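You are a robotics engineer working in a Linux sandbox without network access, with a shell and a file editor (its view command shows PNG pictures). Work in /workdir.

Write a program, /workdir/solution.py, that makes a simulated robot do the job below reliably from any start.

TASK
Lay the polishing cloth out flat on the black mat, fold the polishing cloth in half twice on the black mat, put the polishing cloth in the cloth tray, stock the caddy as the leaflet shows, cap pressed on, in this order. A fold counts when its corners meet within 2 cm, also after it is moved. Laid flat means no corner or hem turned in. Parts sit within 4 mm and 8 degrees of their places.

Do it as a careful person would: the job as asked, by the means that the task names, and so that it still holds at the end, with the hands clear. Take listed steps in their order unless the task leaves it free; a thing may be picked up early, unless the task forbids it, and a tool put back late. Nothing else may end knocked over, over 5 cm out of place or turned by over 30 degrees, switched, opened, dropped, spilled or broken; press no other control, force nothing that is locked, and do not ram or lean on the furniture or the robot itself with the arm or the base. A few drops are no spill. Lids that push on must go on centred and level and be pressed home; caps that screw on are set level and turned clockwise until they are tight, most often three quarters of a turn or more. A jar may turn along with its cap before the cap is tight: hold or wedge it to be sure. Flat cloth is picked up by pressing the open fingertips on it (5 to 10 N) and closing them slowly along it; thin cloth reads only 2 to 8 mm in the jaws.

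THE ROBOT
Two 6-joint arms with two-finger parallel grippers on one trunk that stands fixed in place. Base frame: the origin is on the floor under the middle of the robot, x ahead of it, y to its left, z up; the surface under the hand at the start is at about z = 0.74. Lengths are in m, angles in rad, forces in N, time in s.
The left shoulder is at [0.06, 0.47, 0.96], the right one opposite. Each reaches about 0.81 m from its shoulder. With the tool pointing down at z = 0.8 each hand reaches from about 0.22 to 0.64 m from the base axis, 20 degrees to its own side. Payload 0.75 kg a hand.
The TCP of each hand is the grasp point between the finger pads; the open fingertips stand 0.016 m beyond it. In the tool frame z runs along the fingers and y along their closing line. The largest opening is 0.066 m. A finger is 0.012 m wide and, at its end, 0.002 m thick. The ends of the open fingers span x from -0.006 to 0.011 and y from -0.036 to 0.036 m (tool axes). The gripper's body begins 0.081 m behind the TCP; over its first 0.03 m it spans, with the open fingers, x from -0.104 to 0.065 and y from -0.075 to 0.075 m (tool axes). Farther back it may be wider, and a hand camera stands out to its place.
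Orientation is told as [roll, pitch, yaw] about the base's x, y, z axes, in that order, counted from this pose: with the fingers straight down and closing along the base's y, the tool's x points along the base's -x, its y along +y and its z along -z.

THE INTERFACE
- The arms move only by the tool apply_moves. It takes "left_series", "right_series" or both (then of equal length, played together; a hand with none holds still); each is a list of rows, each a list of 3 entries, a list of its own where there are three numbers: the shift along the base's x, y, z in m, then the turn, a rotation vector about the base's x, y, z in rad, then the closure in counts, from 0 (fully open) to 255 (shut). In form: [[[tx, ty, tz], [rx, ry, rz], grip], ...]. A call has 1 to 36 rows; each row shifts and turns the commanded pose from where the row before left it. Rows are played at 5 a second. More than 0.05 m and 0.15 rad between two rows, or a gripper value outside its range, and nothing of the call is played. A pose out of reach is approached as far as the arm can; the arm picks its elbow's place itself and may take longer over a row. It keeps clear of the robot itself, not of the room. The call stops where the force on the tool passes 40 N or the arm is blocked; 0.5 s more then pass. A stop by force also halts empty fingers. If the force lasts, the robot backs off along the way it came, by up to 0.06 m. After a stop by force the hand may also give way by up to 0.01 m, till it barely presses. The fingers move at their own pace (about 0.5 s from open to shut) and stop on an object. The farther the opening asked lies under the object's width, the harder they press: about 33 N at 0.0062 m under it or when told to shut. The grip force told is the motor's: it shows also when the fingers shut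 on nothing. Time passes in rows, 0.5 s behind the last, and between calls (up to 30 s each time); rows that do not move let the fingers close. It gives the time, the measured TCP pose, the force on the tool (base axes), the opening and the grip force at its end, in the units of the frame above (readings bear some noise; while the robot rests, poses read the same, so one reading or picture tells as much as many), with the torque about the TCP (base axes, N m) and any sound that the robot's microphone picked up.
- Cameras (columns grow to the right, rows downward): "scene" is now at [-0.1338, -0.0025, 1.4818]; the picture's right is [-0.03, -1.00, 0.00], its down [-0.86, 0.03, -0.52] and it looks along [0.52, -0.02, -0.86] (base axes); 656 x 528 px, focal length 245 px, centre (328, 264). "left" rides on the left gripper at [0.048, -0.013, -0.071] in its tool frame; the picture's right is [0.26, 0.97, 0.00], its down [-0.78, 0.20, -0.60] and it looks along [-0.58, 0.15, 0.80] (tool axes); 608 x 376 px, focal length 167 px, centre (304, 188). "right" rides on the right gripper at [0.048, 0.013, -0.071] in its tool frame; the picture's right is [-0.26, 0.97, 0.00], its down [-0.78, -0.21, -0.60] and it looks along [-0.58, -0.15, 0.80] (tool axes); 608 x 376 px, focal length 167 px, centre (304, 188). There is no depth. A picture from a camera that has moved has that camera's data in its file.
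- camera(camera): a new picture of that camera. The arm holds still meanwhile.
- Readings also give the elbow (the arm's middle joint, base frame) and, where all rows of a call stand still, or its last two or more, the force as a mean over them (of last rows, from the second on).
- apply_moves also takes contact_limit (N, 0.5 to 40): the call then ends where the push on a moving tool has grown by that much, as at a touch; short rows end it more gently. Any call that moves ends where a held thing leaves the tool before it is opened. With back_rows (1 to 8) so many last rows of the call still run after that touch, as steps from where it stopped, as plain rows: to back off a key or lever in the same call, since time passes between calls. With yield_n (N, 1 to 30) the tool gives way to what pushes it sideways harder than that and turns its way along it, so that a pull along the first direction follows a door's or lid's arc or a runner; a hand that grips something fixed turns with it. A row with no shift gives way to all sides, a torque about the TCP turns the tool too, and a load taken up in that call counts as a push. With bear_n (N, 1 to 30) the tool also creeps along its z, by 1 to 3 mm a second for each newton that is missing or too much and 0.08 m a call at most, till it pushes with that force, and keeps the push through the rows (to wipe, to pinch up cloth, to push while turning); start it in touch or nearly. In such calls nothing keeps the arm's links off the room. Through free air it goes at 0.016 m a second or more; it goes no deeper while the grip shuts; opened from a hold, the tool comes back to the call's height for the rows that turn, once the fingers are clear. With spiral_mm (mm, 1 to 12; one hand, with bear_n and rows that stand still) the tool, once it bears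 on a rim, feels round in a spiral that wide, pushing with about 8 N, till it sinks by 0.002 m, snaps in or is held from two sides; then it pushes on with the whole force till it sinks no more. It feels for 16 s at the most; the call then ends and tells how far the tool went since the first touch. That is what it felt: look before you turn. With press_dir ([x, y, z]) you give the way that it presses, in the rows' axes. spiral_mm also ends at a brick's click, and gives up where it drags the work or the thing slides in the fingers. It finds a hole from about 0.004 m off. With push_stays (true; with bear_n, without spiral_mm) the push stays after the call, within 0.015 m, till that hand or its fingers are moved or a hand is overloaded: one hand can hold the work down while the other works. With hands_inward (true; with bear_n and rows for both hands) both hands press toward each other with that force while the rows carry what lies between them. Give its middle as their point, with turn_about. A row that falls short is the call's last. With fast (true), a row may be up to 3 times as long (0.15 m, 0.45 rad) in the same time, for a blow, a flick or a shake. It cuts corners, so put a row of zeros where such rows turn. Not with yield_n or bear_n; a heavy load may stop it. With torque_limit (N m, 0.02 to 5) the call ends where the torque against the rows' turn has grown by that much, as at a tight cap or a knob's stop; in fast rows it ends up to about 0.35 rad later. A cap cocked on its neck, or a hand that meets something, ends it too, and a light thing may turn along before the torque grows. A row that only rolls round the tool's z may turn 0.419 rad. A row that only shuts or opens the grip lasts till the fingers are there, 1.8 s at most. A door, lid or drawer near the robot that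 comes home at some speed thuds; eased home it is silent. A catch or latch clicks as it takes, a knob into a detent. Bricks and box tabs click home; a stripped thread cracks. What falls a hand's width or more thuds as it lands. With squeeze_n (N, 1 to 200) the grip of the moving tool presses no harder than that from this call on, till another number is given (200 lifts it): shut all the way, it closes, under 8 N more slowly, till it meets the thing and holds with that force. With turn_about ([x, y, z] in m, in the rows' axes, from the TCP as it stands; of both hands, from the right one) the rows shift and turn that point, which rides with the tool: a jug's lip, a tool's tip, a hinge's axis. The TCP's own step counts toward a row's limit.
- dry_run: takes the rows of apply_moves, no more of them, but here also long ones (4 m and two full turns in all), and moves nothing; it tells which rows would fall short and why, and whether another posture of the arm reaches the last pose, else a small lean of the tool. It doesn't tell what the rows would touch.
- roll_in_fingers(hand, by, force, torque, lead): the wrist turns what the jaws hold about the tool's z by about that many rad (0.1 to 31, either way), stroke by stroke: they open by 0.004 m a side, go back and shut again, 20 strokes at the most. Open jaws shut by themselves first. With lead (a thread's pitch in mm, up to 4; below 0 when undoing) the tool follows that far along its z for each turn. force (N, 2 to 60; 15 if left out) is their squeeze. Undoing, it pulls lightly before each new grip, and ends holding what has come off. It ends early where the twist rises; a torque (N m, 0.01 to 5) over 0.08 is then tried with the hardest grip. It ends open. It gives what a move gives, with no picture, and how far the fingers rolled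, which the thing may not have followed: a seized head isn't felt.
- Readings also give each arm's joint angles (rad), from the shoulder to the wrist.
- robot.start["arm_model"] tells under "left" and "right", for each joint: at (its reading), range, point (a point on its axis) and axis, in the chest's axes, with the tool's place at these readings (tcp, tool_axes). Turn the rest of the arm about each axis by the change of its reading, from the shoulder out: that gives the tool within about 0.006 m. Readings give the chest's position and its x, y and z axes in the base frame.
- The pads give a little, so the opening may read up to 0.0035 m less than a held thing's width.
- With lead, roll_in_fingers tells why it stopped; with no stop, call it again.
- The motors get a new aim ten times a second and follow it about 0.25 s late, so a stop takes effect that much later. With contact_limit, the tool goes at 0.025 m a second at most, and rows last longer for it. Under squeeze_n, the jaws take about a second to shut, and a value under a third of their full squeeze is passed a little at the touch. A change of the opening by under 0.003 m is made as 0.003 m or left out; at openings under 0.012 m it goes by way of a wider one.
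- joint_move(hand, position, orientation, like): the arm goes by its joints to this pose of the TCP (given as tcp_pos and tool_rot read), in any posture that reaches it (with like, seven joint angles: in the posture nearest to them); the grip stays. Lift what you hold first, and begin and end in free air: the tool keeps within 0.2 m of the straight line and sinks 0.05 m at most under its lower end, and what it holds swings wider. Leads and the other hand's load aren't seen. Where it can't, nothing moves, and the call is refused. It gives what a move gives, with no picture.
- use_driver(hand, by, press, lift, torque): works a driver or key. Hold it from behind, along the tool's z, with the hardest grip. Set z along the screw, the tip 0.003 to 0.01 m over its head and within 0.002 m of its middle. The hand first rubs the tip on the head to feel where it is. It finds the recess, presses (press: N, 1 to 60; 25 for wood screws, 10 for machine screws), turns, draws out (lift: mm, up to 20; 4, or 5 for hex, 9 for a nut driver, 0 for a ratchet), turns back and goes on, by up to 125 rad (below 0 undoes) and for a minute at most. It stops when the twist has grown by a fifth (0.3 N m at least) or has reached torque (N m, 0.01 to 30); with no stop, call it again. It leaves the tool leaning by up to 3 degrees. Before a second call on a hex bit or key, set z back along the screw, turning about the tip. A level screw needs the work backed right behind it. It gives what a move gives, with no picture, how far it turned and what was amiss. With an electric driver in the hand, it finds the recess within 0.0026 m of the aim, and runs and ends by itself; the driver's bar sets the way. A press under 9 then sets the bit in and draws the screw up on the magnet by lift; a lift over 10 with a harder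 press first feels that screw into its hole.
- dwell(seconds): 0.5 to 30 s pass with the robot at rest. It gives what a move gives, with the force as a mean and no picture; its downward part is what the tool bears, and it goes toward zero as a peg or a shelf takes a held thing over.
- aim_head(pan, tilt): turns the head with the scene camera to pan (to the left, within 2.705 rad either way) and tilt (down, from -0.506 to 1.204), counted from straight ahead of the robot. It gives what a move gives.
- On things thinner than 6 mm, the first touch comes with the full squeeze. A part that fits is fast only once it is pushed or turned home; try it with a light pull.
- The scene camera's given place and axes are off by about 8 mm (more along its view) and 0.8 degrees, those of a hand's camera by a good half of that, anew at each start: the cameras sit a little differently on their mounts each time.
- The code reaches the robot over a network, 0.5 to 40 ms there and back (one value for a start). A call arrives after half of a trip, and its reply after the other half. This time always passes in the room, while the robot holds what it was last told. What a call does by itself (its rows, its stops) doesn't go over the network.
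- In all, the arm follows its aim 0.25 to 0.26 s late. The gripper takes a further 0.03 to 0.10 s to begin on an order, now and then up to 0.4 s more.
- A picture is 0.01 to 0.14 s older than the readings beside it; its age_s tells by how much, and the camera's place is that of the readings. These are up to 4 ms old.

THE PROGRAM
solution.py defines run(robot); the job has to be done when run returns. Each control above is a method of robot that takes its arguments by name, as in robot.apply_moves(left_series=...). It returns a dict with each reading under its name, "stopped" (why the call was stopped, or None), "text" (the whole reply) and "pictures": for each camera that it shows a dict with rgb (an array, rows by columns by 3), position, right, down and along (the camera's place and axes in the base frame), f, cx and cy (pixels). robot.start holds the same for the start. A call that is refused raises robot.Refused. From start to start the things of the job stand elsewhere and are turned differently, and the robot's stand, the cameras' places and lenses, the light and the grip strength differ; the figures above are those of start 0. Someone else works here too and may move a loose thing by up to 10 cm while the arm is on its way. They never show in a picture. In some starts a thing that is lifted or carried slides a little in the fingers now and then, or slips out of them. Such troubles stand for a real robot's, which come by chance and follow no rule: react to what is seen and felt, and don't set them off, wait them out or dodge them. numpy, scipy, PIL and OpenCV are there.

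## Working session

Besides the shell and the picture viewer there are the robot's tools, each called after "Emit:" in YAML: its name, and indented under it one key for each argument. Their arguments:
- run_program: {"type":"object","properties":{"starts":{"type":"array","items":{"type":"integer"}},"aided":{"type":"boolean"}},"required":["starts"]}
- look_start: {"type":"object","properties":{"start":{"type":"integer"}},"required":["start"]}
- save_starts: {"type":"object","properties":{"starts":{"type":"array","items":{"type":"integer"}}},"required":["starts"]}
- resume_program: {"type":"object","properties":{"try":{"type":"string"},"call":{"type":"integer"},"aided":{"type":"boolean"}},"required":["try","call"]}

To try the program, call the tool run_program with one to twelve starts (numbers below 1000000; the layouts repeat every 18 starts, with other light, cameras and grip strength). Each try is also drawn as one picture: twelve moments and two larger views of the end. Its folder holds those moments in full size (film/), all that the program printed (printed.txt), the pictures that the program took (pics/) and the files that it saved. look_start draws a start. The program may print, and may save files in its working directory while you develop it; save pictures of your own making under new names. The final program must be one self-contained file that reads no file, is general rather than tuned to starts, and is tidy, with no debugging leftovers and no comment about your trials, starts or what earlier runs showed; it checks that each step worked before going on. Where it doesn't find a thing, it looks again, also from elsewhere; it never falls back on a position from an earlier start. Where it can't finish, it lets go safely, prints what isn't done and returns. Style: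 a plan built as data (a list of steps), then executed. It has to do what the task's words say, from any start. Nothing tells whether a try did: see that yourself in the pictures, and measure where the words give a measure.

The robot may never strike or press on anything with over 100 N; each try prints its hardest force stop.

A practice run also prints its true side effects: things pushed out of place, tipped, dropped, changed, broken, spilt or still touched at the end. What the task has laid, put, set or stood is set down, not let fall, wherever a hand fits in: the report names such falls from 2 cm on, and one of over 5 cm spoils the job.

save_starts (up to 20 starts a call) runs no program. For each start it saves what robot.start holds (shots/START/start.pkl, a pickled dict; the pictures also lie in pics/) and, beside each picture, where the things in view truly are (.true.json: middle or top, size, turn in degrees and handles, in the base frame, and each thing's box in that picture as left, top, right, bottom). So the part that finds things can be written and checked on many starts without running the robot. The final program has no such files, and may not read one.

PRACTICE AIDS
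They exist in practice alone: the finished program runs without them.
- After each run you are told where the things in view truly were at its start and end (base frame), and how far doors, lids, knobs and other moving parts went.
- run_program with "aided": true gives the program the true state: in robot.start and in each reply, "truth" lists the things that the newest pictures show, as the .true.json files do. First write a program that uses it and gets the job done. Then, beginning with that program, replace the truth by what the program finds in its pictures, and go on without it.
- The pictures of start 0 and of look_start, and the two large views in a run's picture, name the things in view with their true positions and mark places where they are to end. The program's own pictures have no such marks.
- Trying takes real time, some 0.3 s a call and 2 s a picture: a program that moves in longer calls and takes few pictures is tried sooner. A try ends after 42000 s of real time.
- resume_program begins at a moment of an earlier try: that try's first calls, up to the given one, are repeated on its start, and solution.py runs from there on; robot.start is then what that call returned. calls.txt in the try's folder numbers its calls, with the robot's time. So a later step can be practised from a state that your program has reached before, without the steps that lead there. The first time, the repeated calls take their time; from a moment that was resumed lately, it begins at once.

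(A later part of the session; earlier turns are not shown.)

```bash
cd /workdir && cat dev/src/45_fold.py
```

```text
# ---------------------------------------------------------------- folding

RIDGE_OPENING = 0.043
RIDGE_WIDTH = 0.016
# The least and the greatest sides of the cloth after so many clean folds.
FOLDED_SIDES = {1: ((0.135, 0.28), (0.163, 0.323)), 2: ((0.135, 0.14), (0.175, 0.185))}
# Place along x, height and tilt of the fingertips while the hanging halves are drawn down on the mat.
LAY_HALVES = ((0.56, 0.168, 0.55), (0.555, 0.150, 0.55), (0.50, 0.132, 0.50), (0.44, 0.112, 0.38),
              (0.39, 0.085, 0.22), (0.34, 0.048, 0.08), (0.30, 0.015, 0.0))
# The arch lies so far from the strip's end and from its hems, and is raised between two openings.
ARCH_ALONG = 0.045
ARCH_INSET = 0.034
ARCH_OPENINGS = 0.056, 0.040, 0.035
TUNNEL_ROOM = 0.004
HEM_SLOPE = 0.60
HEM_OPENING = 0.032
HEM_DEPTH = 0.042
SPINE_ALONG = 0.042
SPINE_INNER = 0.03
ROLLED_WRIST = np.array([0.0, 0.0, 0.0, 1.5, 0.0, 0.0])
# Share of the way and height of the fingertips while a fold is turned over, and each hand's roll and bend.
FLIP = ((0.06, 0.032, (0.3, 0.55), (0.6, 1.3)), (0.16, 0.058, (0.75, 0.35), (0.95, 0.85)),
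        (0.28, 0.080, (1.2, 0.15), (1.3, 0.45)), (0.45, 0.090, (1.65, -0.03), (1.65, -0.03)),
        (0.64, 0.080, (2.0, -0.2), (2.0, -0.2)), (0.79, 0.062, (2.3, -0.4), (2.3, -0.4)),
        (0.91, 0.040, (2.7, -0.6), (2.75, -0.6)), (1.0, 0.016, (np.pi, -0.75), (np.pi, -0.8)))
# How far the corner that the left hand holds reaches from the fingertips, along the strip and out from it:
# the least and the most as it is seen in the jaws, and as it then comes to lie.
FLAP_ALONG = (0.027, 0.053), (0.031, 0.057)
FLAP_OUT = (0.027, 0.044), (0.028, 0.049)
RELEASE = 0.016
# From the left hand's landing place: the right hand strokes so far inward, the left one so far along and out.
SMOOTHING = 0.07, 0.106
CORNER_STROKE = (0.018, 0.006), (0.021, 0.022)
FOLD_OPENING = 0.04
# Depth and rise of the finger that goes in under the last fold.
UNDER_FOLD = (-0.008, 0.0), (0.005, 0.0), (0.013, 0.002)
# Share of the way to the tray's rim, share of the turn, height and slope of the fingertips that tow the cloth.
TOW_ROUND = ((0.2, 0.2, 0.025, 0.68), (0.45, 0.5, 0.034, 0.78), (0.7, 0.8, 0.047, 0.82), (1.0, 1.0, 0.058, 0.88))
# Way past the tray's middle, height and slope.
TOW_IN = ((-0.04, 0.052, 1.0), (0.02, 0.026, 1.2), (0.054, 0.02, 1.3))


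def tip_pose(tip, axes):
    return tip - axes @ FINGERTIP, axes


def come_down(rig, poses, force=PINCH_FORCE):
    """Brings the fingertips to their poses just above the cloth, and presses them on it."""
    if rig.follow({arm: [pose] for arm, pose in poses.items()}, 0.018):
        raise Failed("a hand struck something")
    rig.settle(poses, 0.0007, 4)
    rig.press(poses, force)


def close_slowly(rig, shifts, width, rows):
    rig.nudge(shifts, closure(width), rows)
    rig.open_to(shifts, width)


def raise_ridge(rig, cloth):
    """Both hands gather a ridge on the line that halves the cloth between its near and its far edge."""
    holds = []
    for arm in rig.arms.values():
        out = arm.side * cloth.leftward
        point = cloth.rim(cloth.centre, out) - 0.022 * out
        point = (cloth.rim(point, cloth.ahead) + cloth.rim(point, -cloth.ahead)) / 2 + 0.002 * cloth.ahead
        holds.append(Hold(arm, point, bearing(-out), 0.35))
        arm.grip = closure(RIDGE_OPENING)
    rig.swing({h.arm: (h.pose(0.05)[0] + [0.0, 0.02 * h.arm.side, 0.0], h.pose()[1]) for h in holds})
    come_down(rig, {hold.arm: hold.pose(0.007) for hold in holds})
    for width in (RIDGE_WIDTH, 0.0):
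        close_slowly(rig, {hold.arm: 0 * UP for hold in holds}, width, 7)
        rig.ease(rig.arms.values())
    return holds


def folded_cloth(job, folds):
    """The cloth in the head's picture, where it has the shape of so many clean folds."""
    cloth = Cloth(job.overview(), job.room, MAT_TOP + 0.004 * folds)
    sides, (least, greatest) = np.sort(cloth.sides), FOLDED_SIDES[folds]
    probe(job.rig, 'shape', (*sides, cloth.area))  # DBG
    if (sides < least).any() or (sides > greatest).any() or cloth.area < 0.75 * sides.prod():
        raise Failed("the cloth's corners do not meet")
    return cloth


def fold_once(job):
    rig = job.rig
    cloth = Cloth(job.overview(), job.room)
    if cloth.hems.min() < 0.275:
        raise Failed("the cloth no longer lies flat")
    holds = raise_ridge(rig, cloth)
    probe(rig, 'ridge')  # DBG
    if any(hold.arm.width < CLOTH_IN_JAWS for hold in holds):
        spread(rig, {hold.arm: 0 * UP for hold in holds})
        raise Failed("the fingers did not get the cloth's middle")
    hang_and_lay(rig, holds, LAY_HALVES)
    rig.open_to(rig.arms.values(), 0.03)
    folded_cloth(job, 1)


def turn_strip(job):
    """Turns the halved cloth's hems to the left."""
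    cloth = folded_cloth(job, 1)
    swivel(job, cloth, cloth.yaw, np.pi / 2)
    cloth = folded_cloth(job, 1)
    if cloth.sides[0] < cloth.sides[1] or abs(cloth.yaw) > 0.2:
        raise Failed("the halved cloth has not turned with the fingers")


def side_axes(side, inward, slope):
    """Fingers that point inward and down by `slope`, one above the other, the camera to their left
    (`side` 1) or to their right (-1)."""
    z, x = np.cos(slope) * inward - np.sin(slope) * UP, side * np.cross(UP, inward)
    return np.stack([x, np.cross(z, x), z], 1)


def cloth_at(view, points):
    return is_yellowish(colours_at(view.rgb, view.pixels(points)))


def tunnel(view, mouth, along):
    """Where along the hem a fingertip has most room under the arch, and how much."""
    spots, heights = np.arange(-0.024, 0.036, 0.0005), np.arange(-0.012, 0.03, 0.0005)
    cloth = cloth_at(view, mouth + spots[:, None, None] * along + heights[:, None] * UP)
    roof = ndimage.median_filter(heights[cloth.argmax(1)], 5)
    floor = np.interp(spots, spots[[0, -1]], [np.median(roof[:8]), np.median(roof[-8:])])
    room = ndimage.gaussian_filter1d(ndimage.minimum_filter1d(roof - floor, 21), 2)
    best = np.argmax(np.where(np.abs(spots) < 0.014, room, -1.0))
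    return spots[best], room[best]


def feel_mat(rig, arm, pose, opening):
    """Comes down from a pose till the lower finger touches; gives the fingertips' mean height there."""
    rig.follow({arm: [pose]}, 0.008)
    rig.settle({arm: pose}, 0.001, 2)
    rig.press([arm], 3.0, FINGERTIP - np.sign(pose[1][2, 1]) * np.array([0.0, opening / 2 + 0.002, 0.0]))
    height = arm.tip[2]
    probe(rig, 'felt', height - (pose[0] + pose[1] @ FINGERTIP)[2] + 0.004)  # DBG
    rig.ease([arm])
    return height


def raise_arch(rig, arch, mouth, along, force):
    """The right hand gathers the cloth till the left one sees under both layers.
    Gives the arch's place along the hem, or None where it does not rise."""
    right = rig.right
    right.grip = closure(ARCH_OPENINGS[0])
    rig.swing({right: arch.pose(0.05)})
    come_down(rig, {right: arch.pose(0.006)}, force)
    for opening in ARCH_OPENINGS[1:]:
        close_slowly(rig, {right: 0 * UP}, opening, 7)
        aside, room = tunnel(rig.look(rig.left), mouth - 0.003 * np.cross(UP, along), along)
        probe(rig, 'front', (aside, room, mouth, along))  # DBG
        if room > TUNNEL_ROOM:
            return aside
    rig.nudge({right: 0 * UP}, closure(ARCH_OPENINGS[0]), 7)
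    rig.ease([right])
    return None


def holds_both_layers(rig, tip, axes, along):
    """Raises the left hand a little: it must hold cloth, and the mat under it must be bare."""
    left, out = rig.left, np.cross(UP, along)
    beneath = at_height(tip, MAT_TOP + 0.002) + np.array(
        [a * along + b * out for a in np.linspace(-0.003, 0.009, 6) for b in np.linspace(-0.012, 0.004, 6)])
    rig.follow({left: [tip_pose(tip + 0.012 * along + 0.02 * UP, axes)]}, 0.015)
    left_behind = cloth_at(rig.look(left), beneath).mean()
    probe(rig, 'lifted', (left_behind,))  # DBG
    return left_behind < 0.3 and left.width > CLOTH_IN_JAWS


def take_hems(rig, strip, along, force):
    """The right hand arches both layers near the strip's end; the left one reaches in under the arch.
    Tells whether it has got both."""
    left, right, out = rig.left, rig.right, np.cross(UP, along)
    hem = strip.rim(strip.corners[0] + ARCH_ALONG * along - 0.03 * out, out)
    middle = at_height(strip.rim(hem - ARCH_INSET * out, -along), MAT_TOP) + ARCH_ALONG * along
    arch = Hold(right, middle + 0.003 * UP, bearing(out), 0.58)
    axes, mouth = side_axes(1, -out, HEM_SLOPE), middle + ARCH_INSET * out
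    tip = mouth - HEM_DEPTH * out + (HEM_OPENING / 2 + 0.005) * np.cos(HEM_SLOPE) * UP
    lookout = tip_pose(mouth - 0.028 * along + 0.02 * out + 0.022 * UP, axes)
    left.grip = closure(HEM_OPENING)
    if left.joints[4] > 0:
        rig.take_posture(left, left.inverse(*tip_pose(tip + [0.02, 0.07, 0.1], axes), ROLLED_WRIST))
    rig.follow({left: [lookout]}, 0.018)
    aside = raise_arch(rig, arch, mouth, along, force)
    if aside is None:
        return False
    tip = tip + aside * along
    outside = tip_pose(tip + (HEM_DEPTH + 0.019) * out + 0.004 * UP, axes)
    tip = at_height(tip, feel_mat(rig, left, outside, HEM_OPENING) + 0.001)
    for pose in (tip_pose(tip + back * out, axes) for back in np.linspace(HEM_DEPTH + 0.002, 0.0, 5)):
        rig.follow({left: [pose]}, 0.008)
        rig.settle({left: pose}, 0.001, 2)
    probe(rig, 'in')  # DBG
    rig.ease([right])
    rig.follow({right: [(right.place + 0.065 * UP - 0.04 * out, right.pose[1])]}, 0.015)
    rig.open_to([right], OPENING)
    for width in (0.016, 0.007, 0.0):
        close_slowly(rig, {left: 0 * UP}, width, 3)
    if holds_both_layers(rig, tip, axes, along):
        rig.follow({left: [tip_pose(tip + 0.005 * along, axes)]}, 0.01)
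        return True
    rig.follow({left: [tip_pose(tip - 0.004 * along, axes)]}, 0.01)
    rig.open_to([left], HEM_OPENING)
    rig.follow({left: [outside]}, 0.01)
    return False


def scoop_fold(rig, arm, nose, out, axes, thick, inner, shift):
    """One fingertip presses on the layers `inner` behind a fold, the other scoops the fold up."""
    outer = 0.012
    axes = turn(np.cross(UP, out) * np.arcsin(0.6 * thick / (inner + outer))) @ axes
    point = at_height(nose + (outer - inner) / 2 * out, MAT_TOP + 0.7 * thick)
    arm.grip = closure(inner + outer)
    rig.swing({arm: arm.within_reach(point + 0.06 * UP, axes)})
    come_down(rig, {arm: arm.within_reach(point + 0.007 * UP, axes)})
    close_slowly(rig, {arm: -shift * out}, 0.0, 7)
    rig.ease([arm])
    if arm.width < CLOTH_IN_JAWS:
        raise Failed("the fingers did not pick the fold up")


def flip_pose(arm, tip, out, roll, bend):
    """Fingers that hold the cloth from the side, bent against its plane, and rolled over with it."""
    return tip_pose(tip, turn(roll * out) @ side_axes(arm.side, -arm.side * out, bend))


def flip_route(arm, out, goal):
    """A hand's poses in an arc to the goal, rolling as far as its wrist allows."""
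    stations = [(at_height(arm.tip + share * (goal - arm.tip), MAT_TOP + height), *hands[HANDS.index(arm.name)])
                for share, height, *hands in FLIP]
    end, _, last_bend = stations[-1]
    for most in np.arange(np.pi, 2.4, -0.04):
        last = flip_pose(arm, end, out, most, last_bend)
        joints = arm.inverse(*last, arm.joints)
        if joints is not None and joints[2] > 0.6 and -2.92 < joints[5] < 1.0:
            arc = [flip_pose(arm, tip, out, min(roll, most - 0.15), bend) for tip, roll, bend in stations[:-1]]
            return arc + [last]
    raise Failed("the far end of the halved cloth is out of reach")


def edge_beyond(view, points, way):
    """How far the cloth's edge lies beyond some points along it, at each of them."""
    steps = np.arange(-0.025, 0.025, 0.0005)
    return np.where(cloth_at(view, points[:, None] + steps[:, None] * way), steps, steps[0]).max(1)


def held_flap(rig):
    """How far the corner in the left jaws will lie from the fingertips, as the right hand's camera sees it."""
    view, tip, (aside, _, back) = rig.look(rig.right), rig.left.tip, -rig.left.pose[1].T
    end = 0.04 + np.median(edge_beyond(view, tip + 0.04 * aside + np.outer(np.arange(0.0, 0.016, 0.002), back), aside))
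    hem = 0.03 + edge_beyond(view, tip + 0.03 * back + np.outer(np.arange(-0.01, 0.025, 0.001), aside), back).max()
    probe(rig, 'flap', (end, hem, rig.left.pose))  # DBG
    note('seen', *mm([end, hem]))  # DBG
    return np.array([np.interp(end, *FLAP_ALONG), np.interp(hem, *FLAP_OUT)])


def sight_far_end(rig, corner, along):
    """The strip's far corner, sighted along its edge: the head sees it too far off where it curls up."""
    out = np.cross(UP, along)
    rig.swing({rig.right: rig.right.within_reach(corner - 0.11 * out + 0.1 * UP, tool_axes(bearing(out), 0.75))})
    rig.call("dwell", seconds=0.5)
    edge = corner - np.outer(np.arange(0.008, 0.03, 0.002), out)
    beyond = np.median(edge_beyond(rig.look(rig.right), edge, along))
    probe(rig, 'sighted', (corner + beyond * along, corner))  # DBG
    return corner + beyond * along if abs(beyond) < 0.02 else corner


def turn_over(rig, along, corner, flap):
    """Both hands take the strip's end over to its far corner, and line it up with the hems below.
    Gives the place that the left one is to come down at."""
    out, aside = np.cross(UP, along), 0.0
    landing = at_height(corner - flap @ [along, out], rig.left.tip[2])
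    way, crease = unit(landing - rig.left.tip), (landing + rig.left.tip) / 2
    routes = {arm: flip_route(arm, out, arm.tip + 2 * (crease - arm.tip) @ way * way) for arm in rig.arms.values()}
    for first in range(0, len(FLIP), 2):
        if first == len(FLIP) - 2:
            hem = corner - np.outer(np.arange(0.02, 0.06, 0.002), along)
            rig.call("dwell", seconds=0.5)
            aside = np.clip(np.median(edge_beyond(rig.look(rig.left), hem - 0.001 * UP, out)), -0.008, 0.008)
            probe(rig, 'hem', aside)  # DBG
        legs = {arm: [(place + aside * out, axes) for place, axes in route[first:first + 2]]
                for arm, route in routes.items()}
        if rig.follow(legs, 0.018):
            raise Failed("the hands were stopped while they turned the fold over")
    rig.settle({arm: leg[-1] for arm, leg in legs.items()}, 0.001, 2)
    return landing + aside * out


def draw_out(rig, arm):
    """Opens the jaws a little and draws the fingers out from between the layers."""
    rig.open_to([arm], RELEASE)
    rig.follow({arm: [(arm.place - 0.055 * arm.pose[1][:, 2], arm.pose[1])]}, 0.01)


def roll_back(rig, arm):
    rig.follow({arm: [(arm.place + [-0.04, 0.02 * arm.side, 0.09], arm.pose[1] @ rot_z(0.6 * arm.side))]})


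def smooth_out(rig, landing, along):
    """The left hand holds the hems down while the right one lets go and strokes the slack away from them;
    the right one then holds the cloth down while the left one lets go and strokes the corner flat."""
    left, right, start, out = rig.left, rig.right, at_height(landing, MAT_TOP + 0.009), np.cross(UP, along)
    axes = left.pose[1]
    rig.settle({left: tip_pose(start, axes)}, 0.001, 2)
    rig.press([left], 5.0)
    draw_out(rig, right)
    roll_back(rig, right)
    probe(rig, 'pinned')  # DBG
    stroke(rig, {right: [tip_pose(start - gone * out, tool_axes(bearing(out), 0.58)) for gone in SMOOTHING]})
    come_down(rig, {right: tip_pose(start - 0.08 * out + 0.008 * UP, right.pose[1])})
    probe(rig, 'smooth')  # DBG
    rig.ease([left])
    rig.follow({left: [(left.place + 0.008 * UP, axes)]}, 0.008)
    draw_out(rig, left)
    probe(rig, 'free')  # DBG
    corner = [tip_pose(start + a * along + b * out, axes @ rot_z(0.3)) for a, b in CORNER_STROKE]
    left.grip = closure(0.004)
    rig.follow({left: [(corner[0][0] + 0.04 * UP, corner[0][1])]})
    slide(rig, {left: corner})
    probe(rig, 'ironed')  # DBG
    roll_back(rig, left)
    rig.ease([right])


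def fold_again(job):
    rig = job.rig
    for attempt in range(3):
        strip = folded_cloth(job, 1)
        if attempt:
            swivel(job, strip, strip.yaw + np.pi / 2, np.pi / 2)
            strip = folded_cloth(job, 1)
        along = unit(at_height(strip.corners[3] - strip.corners[0], 0.0))
        probe(rig, 'before', strip.corners)  # DBG
        if take_hems(rig, strip, along, PINCH_FORCE + 2 * attempt):
            break
    else:
        raise Failed("the fingers did not get both layers of the halved cloth")
    out = np.cross(UP, along)
    flap = held_flap(rig)
    far = Cloth(rig.look(), job.room, MAT_TOP + 0.004).corners[3]
    note('flap', *mm(flap))  # DBG
    sighted = sight_far_end(rig, far, along)
    end = strip.rim(strip.corners[1] + 0.03 * (along + out), -along)
    scoop_fold(rig, rig.right, strip.rim(end + SPINE_ALONG * along, -out), -out, tool_axes(bearing(-along), 0.25),
               0.003, SPINE_INNER, SPINE_INNER / 2 - 0.001)
    far = Cloth(rig.look(), job.room, MAT_TOP + 0.004).corners
    probe(rig, 'spine', far)  # DBG
    landing = turn_over(rig, along, sighted + (far[3] - sighted) @ out * out, flap)
    probe(rig, 'held', landing)  # DBG
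    smooth_out(rig, landing, along)
    folded_cloth(job, 2)
    job.fold_heading = bearing(along)


def grip_fold(rig, nose, inward, slope):
    """The right hand takes a round fold by its faces, with its lower finger under the bulge."""
    arm, axes = rig.right, side_axes(1, inward, slope)
    tip = nose + (FOLD_OPENING / 2 + 0.002) * axes[:, 1]
    arm.grip = closure(FOLD_OPENING)
    above = arm.inverse(*tip_pose(tip - 0.03 * inward + 0.1 * UP, axes))
    if above is None:
        raise Failed("the folded cloth is out of reach")
    rig.take_posture(arm, above if above[4] < 0 else flipped(above))
    outside = tip_pose(tip - 0.016 * inward + 0.007 * UP, axes)
    tip = at_height(tip, feel_mat(rig, arm, outside, FOLD_OPENING) + 0.001)
    for pose in (tip_pose(tip + depth * inward + rise * UP, axes) for depth, rise in UNDER_FOLD):
        rig.follow({arm: [pose]}, 0.008)
        rig.settle({arm: pose}, 0.001, 1)
    probe(rig, 'under')  # DBG
    for width in (0.026, 0.013, 0.0):
        close_slowly(rig, {arm: 0 * UP}, width, 3)
    if arm.width < CLOTH_IN_JAWS:
        raise Failed("the fingers did not pick the fold up")


def tow_route(start, way, tray, yaw):
    """Places, headings and slopes of the fingertips that swing the cloth round behind them and over the rim."""
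    onward, last = heading(yaw - np.pi / 2), yaw + 1.48
    rim = tray - TRAY_SIDE / 2 * onward
    bend = np.array([min(rim[0], start[0]) - 0.09 * np.cos(way), start[1] + 0.3 * (rim[1] - start[1]), 0.0])
    route = [(at_height((1 - s) ** 2 * start + 2 * s * (1 - s) * bend + s ** 2 * rim, TABLE + height),
              way + turned * (last - way), slope) for s, turned, height, slope in TOW_ROUND]
    route += [(at_height(tray + gone * onward, TABLE + height), last, slope) for gone, height, slope in TOW_IN]
    return [station for station in route[:-1] if (station[0] - start) @ onward > 0] + route[-1:]


def tow_pose(arm, tip, way, slope):
    """The fingers' pose at a station, less steep where the wrist would meet its end."""
    for less in np.arange(0.0, 0.5, 0.03):
        pose = tip_pose(tip, side_axes(1, heading(way), slope - less))
        joints = arm.inverse(*pose, arm.joints)
        if joints is not None and 0.0 < joints[5] < 2.9:
            return pose
    raise Failed("the tray is out of reach")


def put_in_tray(job):
    """Tows the cloth by its last fold, so that its layers lie on each other all the way."""
    rig, arm = job.rig, job.rig.right
    cloth = folded_cloth(job, 2)
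    tray, yaw = job.find_tray(rig.look())
    inward = max(quarters(cloth.yaw), key=lambda n: n @ heading(job.fold_heading))
    across = np.cross(UP, inward)
    ends = [cloth.rim(cloth.centre + aside * across, -inward) for aside in (-0.035, 0.035)]
    way = bearing(np.cross(ends[1] - ends[0], UP))
    nose = at_height(cloth.rim(cloth.centre, -inward), MAT_TOP)
    near_tray = np.abs((nose - 0.1 * inward - tray) @ rot_z(yaw))[:2].max() < TRAY_SIDE / 2 + 0.04
    grip_fold(rig, nose, heading(way), 1.0 if near_tray else HEM_SLOPE)
    probe(rig, 'picked')  # DBG
    for tip, job.fold_heading, slope in tow_route(arm.tip, way, tray, yaw):
        convey(rig, {arm: tow_pose(arm, tip, job.fold_heading, slope)}, 0.015)
        probe(rig, 'tow')  # DBG
    rig.open_to([arm], 0.03)
    rig.nudge({arm: -0.12 * arm.pose[1][:, 2]}, rows=8)
    cloth = folded_cloth(job, 2)
    tray, yaw = job.find_tray(rig.look())
    if np.abs((cloth.outline - tray) @ rot_z(yaw))[:, :2].max() > TRAY_SIDE / 2 + 0.012:
        raise Failed("the cloth does not lie within the tray")
```

```bash
cd /workdir && cat dev/src/10_arm.py dev/src/25_survey.py
```

```text
# ---------------------------------------------------------------- arms

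UPPER_ARM = np.array([0.05955, 0.0, 0.3])
FOREARM = 0.3
HAND_LENGTH = 0.1997
JOINT_LOW = np.array([-3.0, -1.75, 0.36, -3.0, -1.75, -2.98])
JOINT_HIGH = np.array([3.0, 1.19, 3.04, 3.0, 2.12, 2.98])
JOINT_PLAY = np.array([2.0, 8.5, 6.0, 1.0, 2.0, 3.5]) * 1e-3
JOINT_STIFFNESS = np.array([90.0, 205.0, 265.0, 45.0, 105.0, 20.0])
ARM_ERROR_SPREAD = np.r_[[0.008] * 3, [0.006] * 2, 0.015, 0.008, 0.008, [0.04] * 3,
                         [0.006] * 3, [0.006] * 3]
NO_ERROR = np.zeros(len(ARM_ERROR_SPREAD))
OPENING = 0.066
FULL_SQUEEZE = 200.0
FINGERTIP = np.array([0.0035, 0.0, 0.016])
# The hand as balls in the tool's frame: x, y, z, radius. A finger's y counts from its pad.
FINGER_BALLS = np.array([[0.003, 0.001, 0.011, 0.005], [0.003, 0.004, -0.002, 0.007],
                         [0.002, 0.008, -0.020, 0.011], [0.0, 0.013, -0.042, 0.018],
                         [0.0, 0.016, -0.066, 0.022]])
HAND_BALLS = np.array([[0.0, 0.048, -0.100, 0.030], [0.0, -0.048, -0.100, 0.030],
                       [0.0, 0.0, -0.105, 0.038], [0.052, 0.0, -0.078, 0.022],
                       [-0.050, 0.0, -0.135, 0.030], [-0.095, 0.012, -0.125, 0.032],
                       [-0.095, -0.012, -0.125, 0.032], [0.0, 0.0, -0.150, 0.040]])


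def read_axes(angles):
    return Rotation.from_euler("xyz", angles).as_matrix() @ FINGERS_DOWN


def picture_axes(picture):
    u, _, v = np.linalg.svd(np.stack([picture["right"], picture["down"], picture["along"]], 1))
    return u @ v


class Arm:
    """Kinematics of one arm. `error` holds the shoulder's shift and tilt, the joints'
    offsets and the shift and turn of the camera's mount."""

    def __init__(self, name, start):
        self.name = name
        self.side = 1 if name == "left" else -1
        self.shoulder = np.add(start["chest position"], start["arm_model"][name]["point"][1])
        self.error = NO_ERROR
        self.lead = np.zeros(6)
        self.push = np.zeros(6)
        self.grip = 0
        self.read(start)
        picture = start["pictures"][name]
        place, axes = self.forward(self.joints, NO_ERROR)
        self.mount = axes.T @ (picture["position"] - place), axes.T @ picture_axes(picture)

    def read(self, reply):
        q, s = reply[self.name + "_joint angles"], -self.side
        self.joints = self.refine(np.array([s * q[0], q[1], q[3], s * q[4], q[5], s * q[6]]),
                                  reply[self.name + "_tcp_pos"],
                                  read_axes(reply[self.name + "_tool_rot"]))
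        self.width = reply[self.name + "_width"]
        self.force = np.array(reply[self.name + "_contact_force"])

    def refine(self, joints, place, axes):
        """Coarse joint readings, sharpened by the pose read with them."""
        def miss(q):
            p, r = self.forward(q, NO_ERROR)
            return np.r_[p - place, 0.2 * turn_vector(r @ axes.T)]
        now = miss(joints)
        slope = np.stack([(miss(joints + d) - now) / 1e-5 for d in 1e-5 * np.eye(6)], 1)
        return joints - np.linalg.solve(slope.T @ slope + 1e-3 * np.eye(6), slope.T @ now)

    def chain(self, joints, error=None):
        """Elbow, wrist and the tool's axes."""
        e = self.error if error is None else error
        q = joints + e[5:11]
        waist = turn([e[3], e[4], 0.0]) @ rot_z(q[0])
        elbow = self.shoulder + e[:3] + waist @ rot_y(q[1]) @ UPPER_ARM
        forearm = waist @ rot_y(q[1] + q[2])
        axes = forearm @ rot_z(q[3]) @ rot_y(q[4]) @ rot_z(q[5])
        return elbow, elbow + FOREARM * forearm[:, 2], axes

    def forward(self, joints, error=None):
        _, wrist, axes = self.chain(joints, error)
        return wrist + HAND_LENGTH * axes[:, 2], axes

    def camera_pose(self, joints, error=None):
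        e = self.error if error is None else error
        place, axes = self.forward(joints, e)
        return place + axes @ (self.mount[0] + e[11:14]), axes @ turn(e[14:17]) @ self.mount[1]

    def inverse(self, place, axes, near=None):
        """Joint readings for a true pose, the wrist unrolled or else nearest to `near`."""
        e = self.error
        base = turn([e[3], e[4], 0.0])
        wrist = base.T @ (place - HAND_LENGTH * axes[:, 2] - self.shoulder - e[:3])
        upper, span = np.linalg.norm(UPPER_ARM), np.linalg.norm(wrist)
        cosine = (span ** 2 - upper ** 2 - FOREARM ** 2) / (2 * upper * FOREARM)
        if abs(cosine) >= 1:
            return None
        bend, crook = np.arccos(cosine), np.arctan2(UPPER_ARM[0], UPPER_ARM[2])
        waist = bearing(wrist)
        lift = (np.arctan2(np.hypot(wrist[0], wrist[1]), wrist[2]) - crook
                - np.arctan2(FOREARM * np.sin(bend), upper + FOREARM * cosine))
        m = (base @ rot_z(waist) @ rot_y(lift + bend + crook)).T @ axes
        roll, pitch = np.arctan2(m[1, 2], m[0, 2]), np.arccos(np.clip(m[2, 2], -1, 1))
        options = []
        for r, p in ((roll, pitch), (wrap(roll + np.pi), -pitch)):
            rest = (rot_z(r) @ rot_y(p)).T @ m
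            options.append(np.array([waist, lift, bend + crook, r, p, bearing(rest[:, 0])]) - e[5:11])
        best = min(options, key=lambda q: abs(q[3] - (0.0 if near is None else near[3])))
        return best if (best > JOINT_LOW).all() and (best < JOINT_HIGH).all() else None

    @property
    def pose(self):
        return self.forward(self.joints)

    @property
    def place(self):
        return self.pose[0]

    @property
    def tip(self):
        place, axes = self.pose
        return place + axes @ FINGERTIP

    def give(self, force, offset):
        """How far the soft joints give when the tool's point `offset` pushes with `force`."""
        poses = [self.forward(self.joints + d) for d in np.r_[np.zeros((1, 6)), 1e-5 * np.eye(6)]]
        points = np.array([place + axes @ offset for place, axes in poses])
        return (points[1:] - points[0]) @ force / 1e-5 / JOINT_STIFFNESS

    def balls(self, joints, width):
        """Middles and radii of balls that fill the fingers, the hand and the forearm."""
        elbow, wrist, axes = self.chain(joints)
        finger = FINGER_BALLS + [0.0, width / 2, 0.0, 0.0]
        hand = np.r_[finger, finger * [1, -1, 1, 1], HAND_BALLS]
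        middles = wrist + (hand[:, :3] + [0.0, 0.0, HAND_LENGTH]) @ axes.T
        return np.r_[middles, np.linspace(wrist, elbow, 6)], np.r_[hand[:, 3], [0.05] * 6]

    def outward(self, place):
        return bearing(np.asarray(place)[:2] - self.shoulder[:2])

    def strain(self, pose):
        """Grows as a pose nears full stretch, a straight wrist or a joint's end."""
        q = self.inverse(*pose)
        if q is None or q[2] < 0.42:
            return np.inf
        return (4 * max(0.0, 0.75 - q[2]) + 4 * max(0.0, 0.4 - q[4]) + 0.2 * abs(q[3])
                + max(0.0, abs(q[5]) - 2.2))

    def within_reach(self, point, axes, offset=FINGERTIP):
        """The pose with the tool's point `offset` at `point`, leaning outward if it has to."""
        hinge = np.cross(heading(self.outward(point)), UP)
        for elbow, lean in itertools.product((0.55, 0.4), np.arange(0.0, 1.0, 0.03)):
            leaning = turn(lean * hinge) @ axes
            joints = self.inverse(point - leaning @ offset, leaning)
            if joints is not None and joints[2] > elbow:
                return point - leaning @ offset, leaning
        raise Failed(f"a place is out of the {self.name} arm's reach")


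def flipped(joints):
    """The same pose with the wrist rolled half round and bent the other way."""
    return np.r_[joints[:3], wrap(joints[3] + np.pi), -joints[4], wrap(joints[5] + np.pi)]


def gap_between(a, b):
    """The least gap of two sets of balls."""
    return float((np.linalg.norm(a[0][:, None] - b[0], axis=2) - a[1][:, None] - b[1]).min())


def closure(width):
    return int(round(np.clip(255 * (1 - width / OPENING), 0, 255)))


def blend(a, b, share):
    return a[0] + share * (b[0] - a[0]), turn(share * turn_vector(b[1] @ a[1].T)) @ a[1]


def steps_between(a, b, pace):
    """Rows needed from one pose to the next at `pace` metres a row."""
    spin = np.linalg.norm(turn_vector(b[1] @ a[1].T))
    return max(np.linalg.norm(b[0] - a[0]) / pace, spin / min(0.11, 6 * pace))


class Rig:
    """The robot, moved in true poses."""

    def __init__(self, robot):
        self.robot = robot
        self.arms = {name: Arm(name, robot.start) for name in HANDS}
        self.left, self.right = self.arms["left"], self.arms["right"]
        self.scene_error = np.zeros(6)
        self.snaps = 0

    def call(self, control, **arguments):
        try:
            reply = getattr(self.robot, control)(**arguments)
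        except self.robot.Refused as refusal:
            raise Failed(f"the robot refused a move ({refusal})") from None
        self.snaps += "snap" in reply["text"].partition("heard:")[2].partition("\n")[0]
        for arm in self.arms.values():
            arm.read(reply)
            if reply["stopped"]:
                arm.push, arm.lead = np.zeros(6), np.zeros(6)
        return reply

    def rows(self, arm, path):
        """Rows along a joint path, led by the joints' friction."""
        rows, before = [], arm.joints
        aim = arm.forward(before + arm.lead, NO_ERROR)
        for joints in path:
            arm.lead = np.clip(arm.lead + 8 * (joints - before), -JOINT_PLAY, JOINT_PLAY)
            place, axes = arm.forward(joints + arm.lead, NO_ERROR)
            shift, spin = place - aim[0], turn_vector(axes @ aim[1].T)
            share = min(1.0, 0.0495 / (np.linalg.norm(shift) + 1e-9),
                        0.148 / (np.linalg.norm(spin) + 1e-9))
            rows.append([(share * shift).tolist(), (share * spin).tolist(), arm.grip])
            aim, before = (aim[0] + share * shift, turn(share * spin) @ aim[1]), joints
        return rows

    def play(self, paths, **options):
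        """Runs joint paths of equal length; tells why they were stopped, if they were."""
        series = {arm.name + "_series": self.rows(arm, path) for arm, path in paths.items()}
        for first in range(0, len(next(iter(series.values()))), 36):
            part = {name: rows[first:first + 36] for name, rows in series.items()}
            stopped = self.call("apply_moves", **part, **options)["stopped"]
            if stopped:
                return stopped
        return None

    def follow(self, routes, pace=0.025, **options):
        """Straight lines through each arm's poses, the arms keeping in step."""
        poses = {arm: [arm.pose] + list(route) for arm, route in routes.items()}
        paths = {arm: [arm.joints] for arm in routes}
        for leg in range(len(next(iter(routes.values())))):
            count = max(steps_between(p[leg], p[leg + 1], pace) for p in poses.values())
            count = max(1, int(np.ceil(count - 0.05)))
            for (arm, p), k in itertools.product(poses.items(), range(1, count + 1)):
                joints = arm.inverse(*blend(p[leg], p[leg + 1], k / count), near=paths[arm][-1])
                if joints is None and k == count:
                    raise Failed(f"a place is out of the {arm.name} arm's reach")
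                paths[arm].append(paths[arm][-1] if joints is None else joints)
        return self.play({arm: path[1:] for arm, path in paths.items()}, **options)

    def settle(self, goals, within=0.001, tries=4):
        """Corrects what the soft joints have left undone."""
        for _ in range(tries):
            off = {arm: [goal] for arm, goal in goals.items()
                   if steps_between(arm.pose, goal, within) > 1}
            if not off or self.follow(off):
                break

    def swing(self, goals, pace=0.04):
        """Goes by the joints, through free air."""
        ends = {arm: arm.inverse(*goal) for arm, goal in goals.items()}
        if any(end is None for end in ends.values()):
            raise Failed("a place is out of reach")
        plain = {arm: end for arm, end in ends.items() if min(arm.joints[4], end[4]) > 0.12}
        count = 1
        for arm, end in plain.items():
            poses = [arm.forward(q) for q in np.linspace(arm.joints, end, 9)]
            longest = max(steps_between(a, b, pace) for a, b in zip(poses, poses[1:]))
            count = max(count, int(np.ceil(8 * longest)))
        if plain and self.play({arm: np.linspace(arm.joints, end, count + 1)[1:] for arm, end in plain.items()}):
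            raise Failed("a hand was stopped on its way")
        for arm, end in ends.items():
            if arm not in plain or np.abs(arm.joints - end).max() > 0.3:
                self.take_posture(arm, end)

    def take_posture(self, arm, joints):
        if joints is None:
            raise Failed(f"a place is out of the {arm.name} arm's reach")
        place, axes = arm.forward(joints, NO_ERROR)
        q, s, before = joints.tolist(), -arm.side, arm.joints
        self.call("joint_move", hand=arm.name, position=place.tolist(),
                  orientation=Rotation.from_matrix(axes @ FINGERS_DOWN).as_euler("xyz").tolist(),
                  like=[s * q[0], q[1], 0.0, q[2], s * q[3], q[4], s * q[5]])
        arm.lead = JOINT_PLAY * np.sign(joints - before)
        if np.linalg.norm(arm.place - arm.forward(joints)[0]) > 0.04:
            raise Failed(f"the {arm.name} arm did not arrive")

    def stand(self, closures, **options):
        """Rows that only work the fingers."""
        series = {}
        for arm, values in closures.items():
            series[arm.name + "_series"] = [[[0, 0, 0], [0, 0, 0], int(v)] for v in values]
            arm.grip = int(values[-1])
        return self.call("apply_moves", **series, **options)

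    def bear(self, forces, offset=FINGERTIP):
        """Aims the joints so far beyond where they are that the tools push straight, without drift."""
        series = {}
        for arm, force in forces.items():
            push = arm.give(force, offset)
            old, new = (arm.forward(arm.joints + q, NO_ERROR) for q in (arm.push, push))
            count = int(np.ceil(steps_between(old, new, 0.006))) + 1
            row = [((new[0] - old[0]) / count).tolist(), (turn_vector(new[1] @ old[1].T) / count).tolist(), arm.grip]
            series[arm], arm.push = [row] * count, push
        length = max(map(len, series.values())) + 2
        return self.call("apply_moves", **{
            arm.name + "_series": rows + [[[0, 0, 0], [0, 0, 0], arm.grip]] * (length - len(rows))
            for arm, rows in series.items()})["stopped"]

    def press(self, arms, force, offset=FINGERTIP):
        """Comes down from just above a surface till each tool bears on it with about `force`."""
        asked = dict.fromkeys(arms, 0.0)
        missing = dict.fromkeys(arms, force + 2.0)
        for _ in range(6):
            asked = {arm: asked[arm] + missing[arm] for arm in missing}
            if self.bear({arm: -value * UP for arm, value in asked.items()}, offset):
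                raise Failed("a hand struck something")
            missing = {arm: force - arm.force[2] for arm in asked if abs(force - arm.force[2]) > 0.2 * force}
            if not missing:
                break

    def ease(self, arms):
        self.bear({arm: np.zeros(3) for arm in arms})

    def nudge(self, shifts, closures=None, rows=2):
        """Shifts the commanded poses, whatever the hands touch, while the fingers go to `closures`."""
        series = {}
        for arm, shift in shifts.items():
            last = arm.grip if closures is None else closures
            grips, arm.grip = np.linspace(arm.grip, last, rows + 1)[1:], last
            series[arm.name + "_series"] = [[(shift / rows).tolist(), [0, 0, 0], int(g)] for g in grips]
        return self.call("apply_moves", **series)["stopped"]

    def open_to(self, arms, width):
        self.stand({arm: [closure(width)] * 2 for arm in arms})

    def look(self, arm=None):
        """A picture from a hand's camera, or else from the head's."""
        name = arm.name if arm else "scene"
        picture = self.robot.camera(camera=name)["pictures"][name]
        return View(self, arm, picture)


# ---------------------------------------------------------------- the job's state

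CLEAR_HEIGHT = TABLE + 0.15
# For the left hand, mirrored for the right: x, y, z, yaw from outward, lean, spin.
SURVEY_POSES = (
    (0.36, 0.16, 0.98, -0.1, -0.25, 0.0),
    (0.33, 0.15, 0.93, -0.2, 0.35, 1.0),
    (0.44, 0.13, 0.93, 0.5, 0.10, 2.1),
    (0.53, 0.17, 0.95, -0.7, 0.30, 0.6),
    (0.55, 0.30, 0.94, 0.1, 0.00, -0.9),
    (0.47, 0.20, 0.92, -0.1, 0.45, -2.1),
    (0.38, 0.33, 0.95, -0.8, 0.20, -0.3),
    (0.30, 0.22, 0.96, 0.6, 0.15, -0.7),
)


class Job:
    """The rig and what is known of the room and the things."""

    def __init__(self, robot):
        self.rig = Rig(robot)
        self.room = self.tray = self.caddy = self.caddy_home = self.leaflet = None
        self.parts, self.stocked = {}, []
        self.cap_pressed = False
        self.fold_heading = 0.0

    def rest_pose(self, arm):
        return np.array([0.2, arm.side * 0.44, 1.03]), tool_axes(-arm.side * 0.2)

    def off_wall(self, pose):
        """The pose, moved so far from the side wall that the hand can turn."""
        return np.maximum(pose[0], [-np.inf, self.room.right + 0.17, -np.inf]) if self.room else pose[0], pose[1]

    def lift(self, *arms):
        """Takes the fingertips straight up, above all that stands on the table, and away from the wall."""
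        low = [arm for arm in arms if arm.tip[2] < CLEAR_HEIGHT - 0.018]
        if not low:
            return
        try:
            high = {arm: arm.within_reach(at_height(arm.tip, CLEAR_HEIGHT), arm.pose[1]) for arm in low}
            self.rig.follow({arm: [pose, self.off_wall(pose)] for arm, pose in high.items()}, 0.035)
        except Failed:
            self.rig.nudge({arm: (CLEAR_HEIGHT - arm.tip[2]) * UP for arm in low}, rows=6)

    def approach(self, arm, pose):
        """Brings an empty hand over the table, and straight down to a pose."""
        above = arm.within_reach(at_height(pose[0], max(pose[0][2], CLEAR_HEIGHT + 0.01)), pose[1], np.zeros(3))
        self.park(*(other for other in self.rig.arms.values() if other is not arm))
        self.lift(arm)
        self.rig.swing({arm: self.off_wall(above)})
        if self.rig.follow({arm: [above, pose]}):
            raise Failed("a hand struck something")

    def look_from(self, arm, pose):
        self.approach(arm, pose)
        self.rig.call("dwell", seconds=0.5)
        return self.rig.look(arm)

    def park(self, *arms):
        """Takes the hands out of the head's view of the table."""
        arms = arms or self.rig.arms.values()
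        away = [arm for arm in arms if np.linalg.norm(arm.place - self.rest_pose(arm)[0]) > 0.04]
        if away:
            self.lift(*away)
            self.rig.swing({arm: self.rest_pose(arm) for arm in away})

    def overview(self):
        self.park()
        return self.rig.look()

    def seek(self, find):
        """Looks for a thing with the head and, where the head does not see it, with the hands."""
        for view in itertools.chain([self.overview()], lookout_views(self)):
            with suppress(Failed):
                return find(view, self.room)
        return find(self.overview(), self.room)

    def find_tray(self, view):
        """Looks for the tray; where the cloth hides its outline, it is where it was last seen."""
        try:
            self.tray = find_tray(view, self.room)
        except Failed:
            self.tray = self.tray or self.seek(find_tray)
        return self.tray


def survey(job):
    """Calibrates cameras and arms on the edges of the mat and the table."""
    rig = job.rig
    rig.call("aim_head", pan=0.0, tilt=0.95)
    scene = job.overview()
    room = rough_room(scene)
    room, _ = adjust(rig, room, [scene], [table_outline(scene)], (10, 6, 4))
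    taken = {arm: [] for arm in rig.arms.values()}
    for x, y, z, yaw, lean, spin in SURVEY_POSES:
        goals = {}
        for arm in taken:
            place = np.array([x, arm.side * y, z])
            axes = tool_axes(arm.outward(place) + arm.side * yaw, lean) @ rot_z(arm.side * spin)
            goals[arm] = place, axes
        rig.swing(goals)
        rig.call("dwell", seconds=0.5)
        for arm, views in taken.items():
            views.append(rig.look(arm))
    views, outlines = [scene], [table_outline(scene)]
    for own in taken.values():
        hidden = finger_shadow(own)
        views += own
        outlines += [table_outline(view, hidden) for view in own]
    job.room, shares = adjust(rig, room, views, outlines, (30, 25, 20, 14, 10, 6, 4, 3, 2, 2, 1.5))
    if min(shares.values()) < 0.25:
        raise Failed("the pictures of the mat and the table do not agree")
```

```bash
cd /workdir && ls -d tries/173* 2>/dev/null | head -3; ls | head -30; cat dev/src/70_run.py
```

```text
dev
pics
runs
shots
solution.py
start0
v


# ---------------------------------------------------------------- the plan

# A picture unlike all that is expected may also leave the arithmetic without an answer.
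TROUBLES = Failed, ValueError, IndexError


@dataclass(frozen=True)
class Step:
    """What is done and by which function; how often it may fail; the step that the work is then
    taken up at, if not this one; and the step without which it cannot be done."""
    name: str
    action: Callable
    tries: int = 2
    back_to: str = None
    needs: str = "measure the table"


PLAN = [
    Step("measure the table", survey, needs=None),
    Step("take the caddy off the cloth", free_cloth, 3),
    Step("lay the cloth out flat", lay_flat),
    Step("make room for folding", make_room, 3, needs="lay the cloth out flat"),
    Step("fold the cloth in half", fold_once, 4, "lay the cloth out flat", "lay the cloth out flat"),
    Step("turn the halved cloth", turn_strip, 3, "lay the cloth out flat", "fold the cloth in half"),
    Step("fold the cloth in half again", fold_again, 3, "lay the cloth out flat", "turn the halved cloth"),
    Step("put the cloth in the tray", put_in_tray, 3, needs="fold the cloth in half again"),
    Step("put the caddy back", put_caddy_back, 3),
    Step("put the dropper bottle in the caddy", partial(stock, kind=BOTTLE), 1),
    Step("press the cap on", partial(stock, kind=CAP), 1, needs="put the dropper bottle in the caddy"),
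    Step("put the dust blower in the caddy", partial(stock, kind=BLOWER), 1),
    Step("put the swab tube in the caddy", partial(stock, kind=TUBE), 1),
    Step("stand the dust blower upright", right_blower, 1, needs="put the dust blower in the caddy"),
]


def clear_hands(job):
    """Lets go of the cloth, and takes both hands away from the table."""
    for action in (let_cloth_go, Job.park):
        try:
            action(job)
        except TROUBLES as trouble:
            print(f"While clearing the hands, {trouble}.")


def execute(job, plan):
    """Works through the plan; gives the names of the steps that are not done."""
    names = [step.name for step in plan]
    failures, done, index = dict.fromkeys(names, 0), {None}, 0
    while index < len(plan):
        step, index = plan[index], index + 1
        if step.needs not in done:
            continue
        try:
            step.action(job)
            done.add(step.name)
            stage_end(job, step)  # DBG
        except TROUBLES as trouble:
            print(f"Could not {step.name}: {trouble}.")
            stage_end(job, step, trouble)  # DBG
            clear_hands(job)
            failures[step.name] += 1
            if failures[step.name] < step.tries:
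                index = names.index(step.back_to or step.name)
                done -= set(names[index:])
    return [name for name in names if name not in done]


def run(robot):
    job = Job(robot)
    undone = execute(job, PLAN)
    clear_hands(job)
    print("Not done: " + "; ".join(undone) + "." if undone else "All done.")
```

```bash
cd /workdir && ls -d runs/173* && for d in runs/173*677* runs/173*684*; do echo $d; grep -n -i "joint_move\|refus" $d/calls.txt | tail -5 | cut -c1-330; grep -i "refus" $d/printed.txt | cut -c1-400; done
```

```text
runs/173_start675
runs/173_start676
runs/173_start677
runs/173_start678
runs/173_start679
runs/173_start680
runs/173_start681
runs/173_start682
runs/173_start683
runs/173_start684
runs/173_start685
runs/173_start686
runs/173_start677
150:150 233.3 s joint_move
262:262 378.2 s joint_move
Could not fold the cloth in half again: the robot refused a move (it found no way there; nothing moved).
runs/173_start684
178:178 262.9 s joint_move
294:294 411.6 s joint_move
306:306 427.6 s joint_move
338:338 471.1 s joint_move
Could not put the cloth in the tray: the robot refused a move (it found no way there; nothing moved).
```

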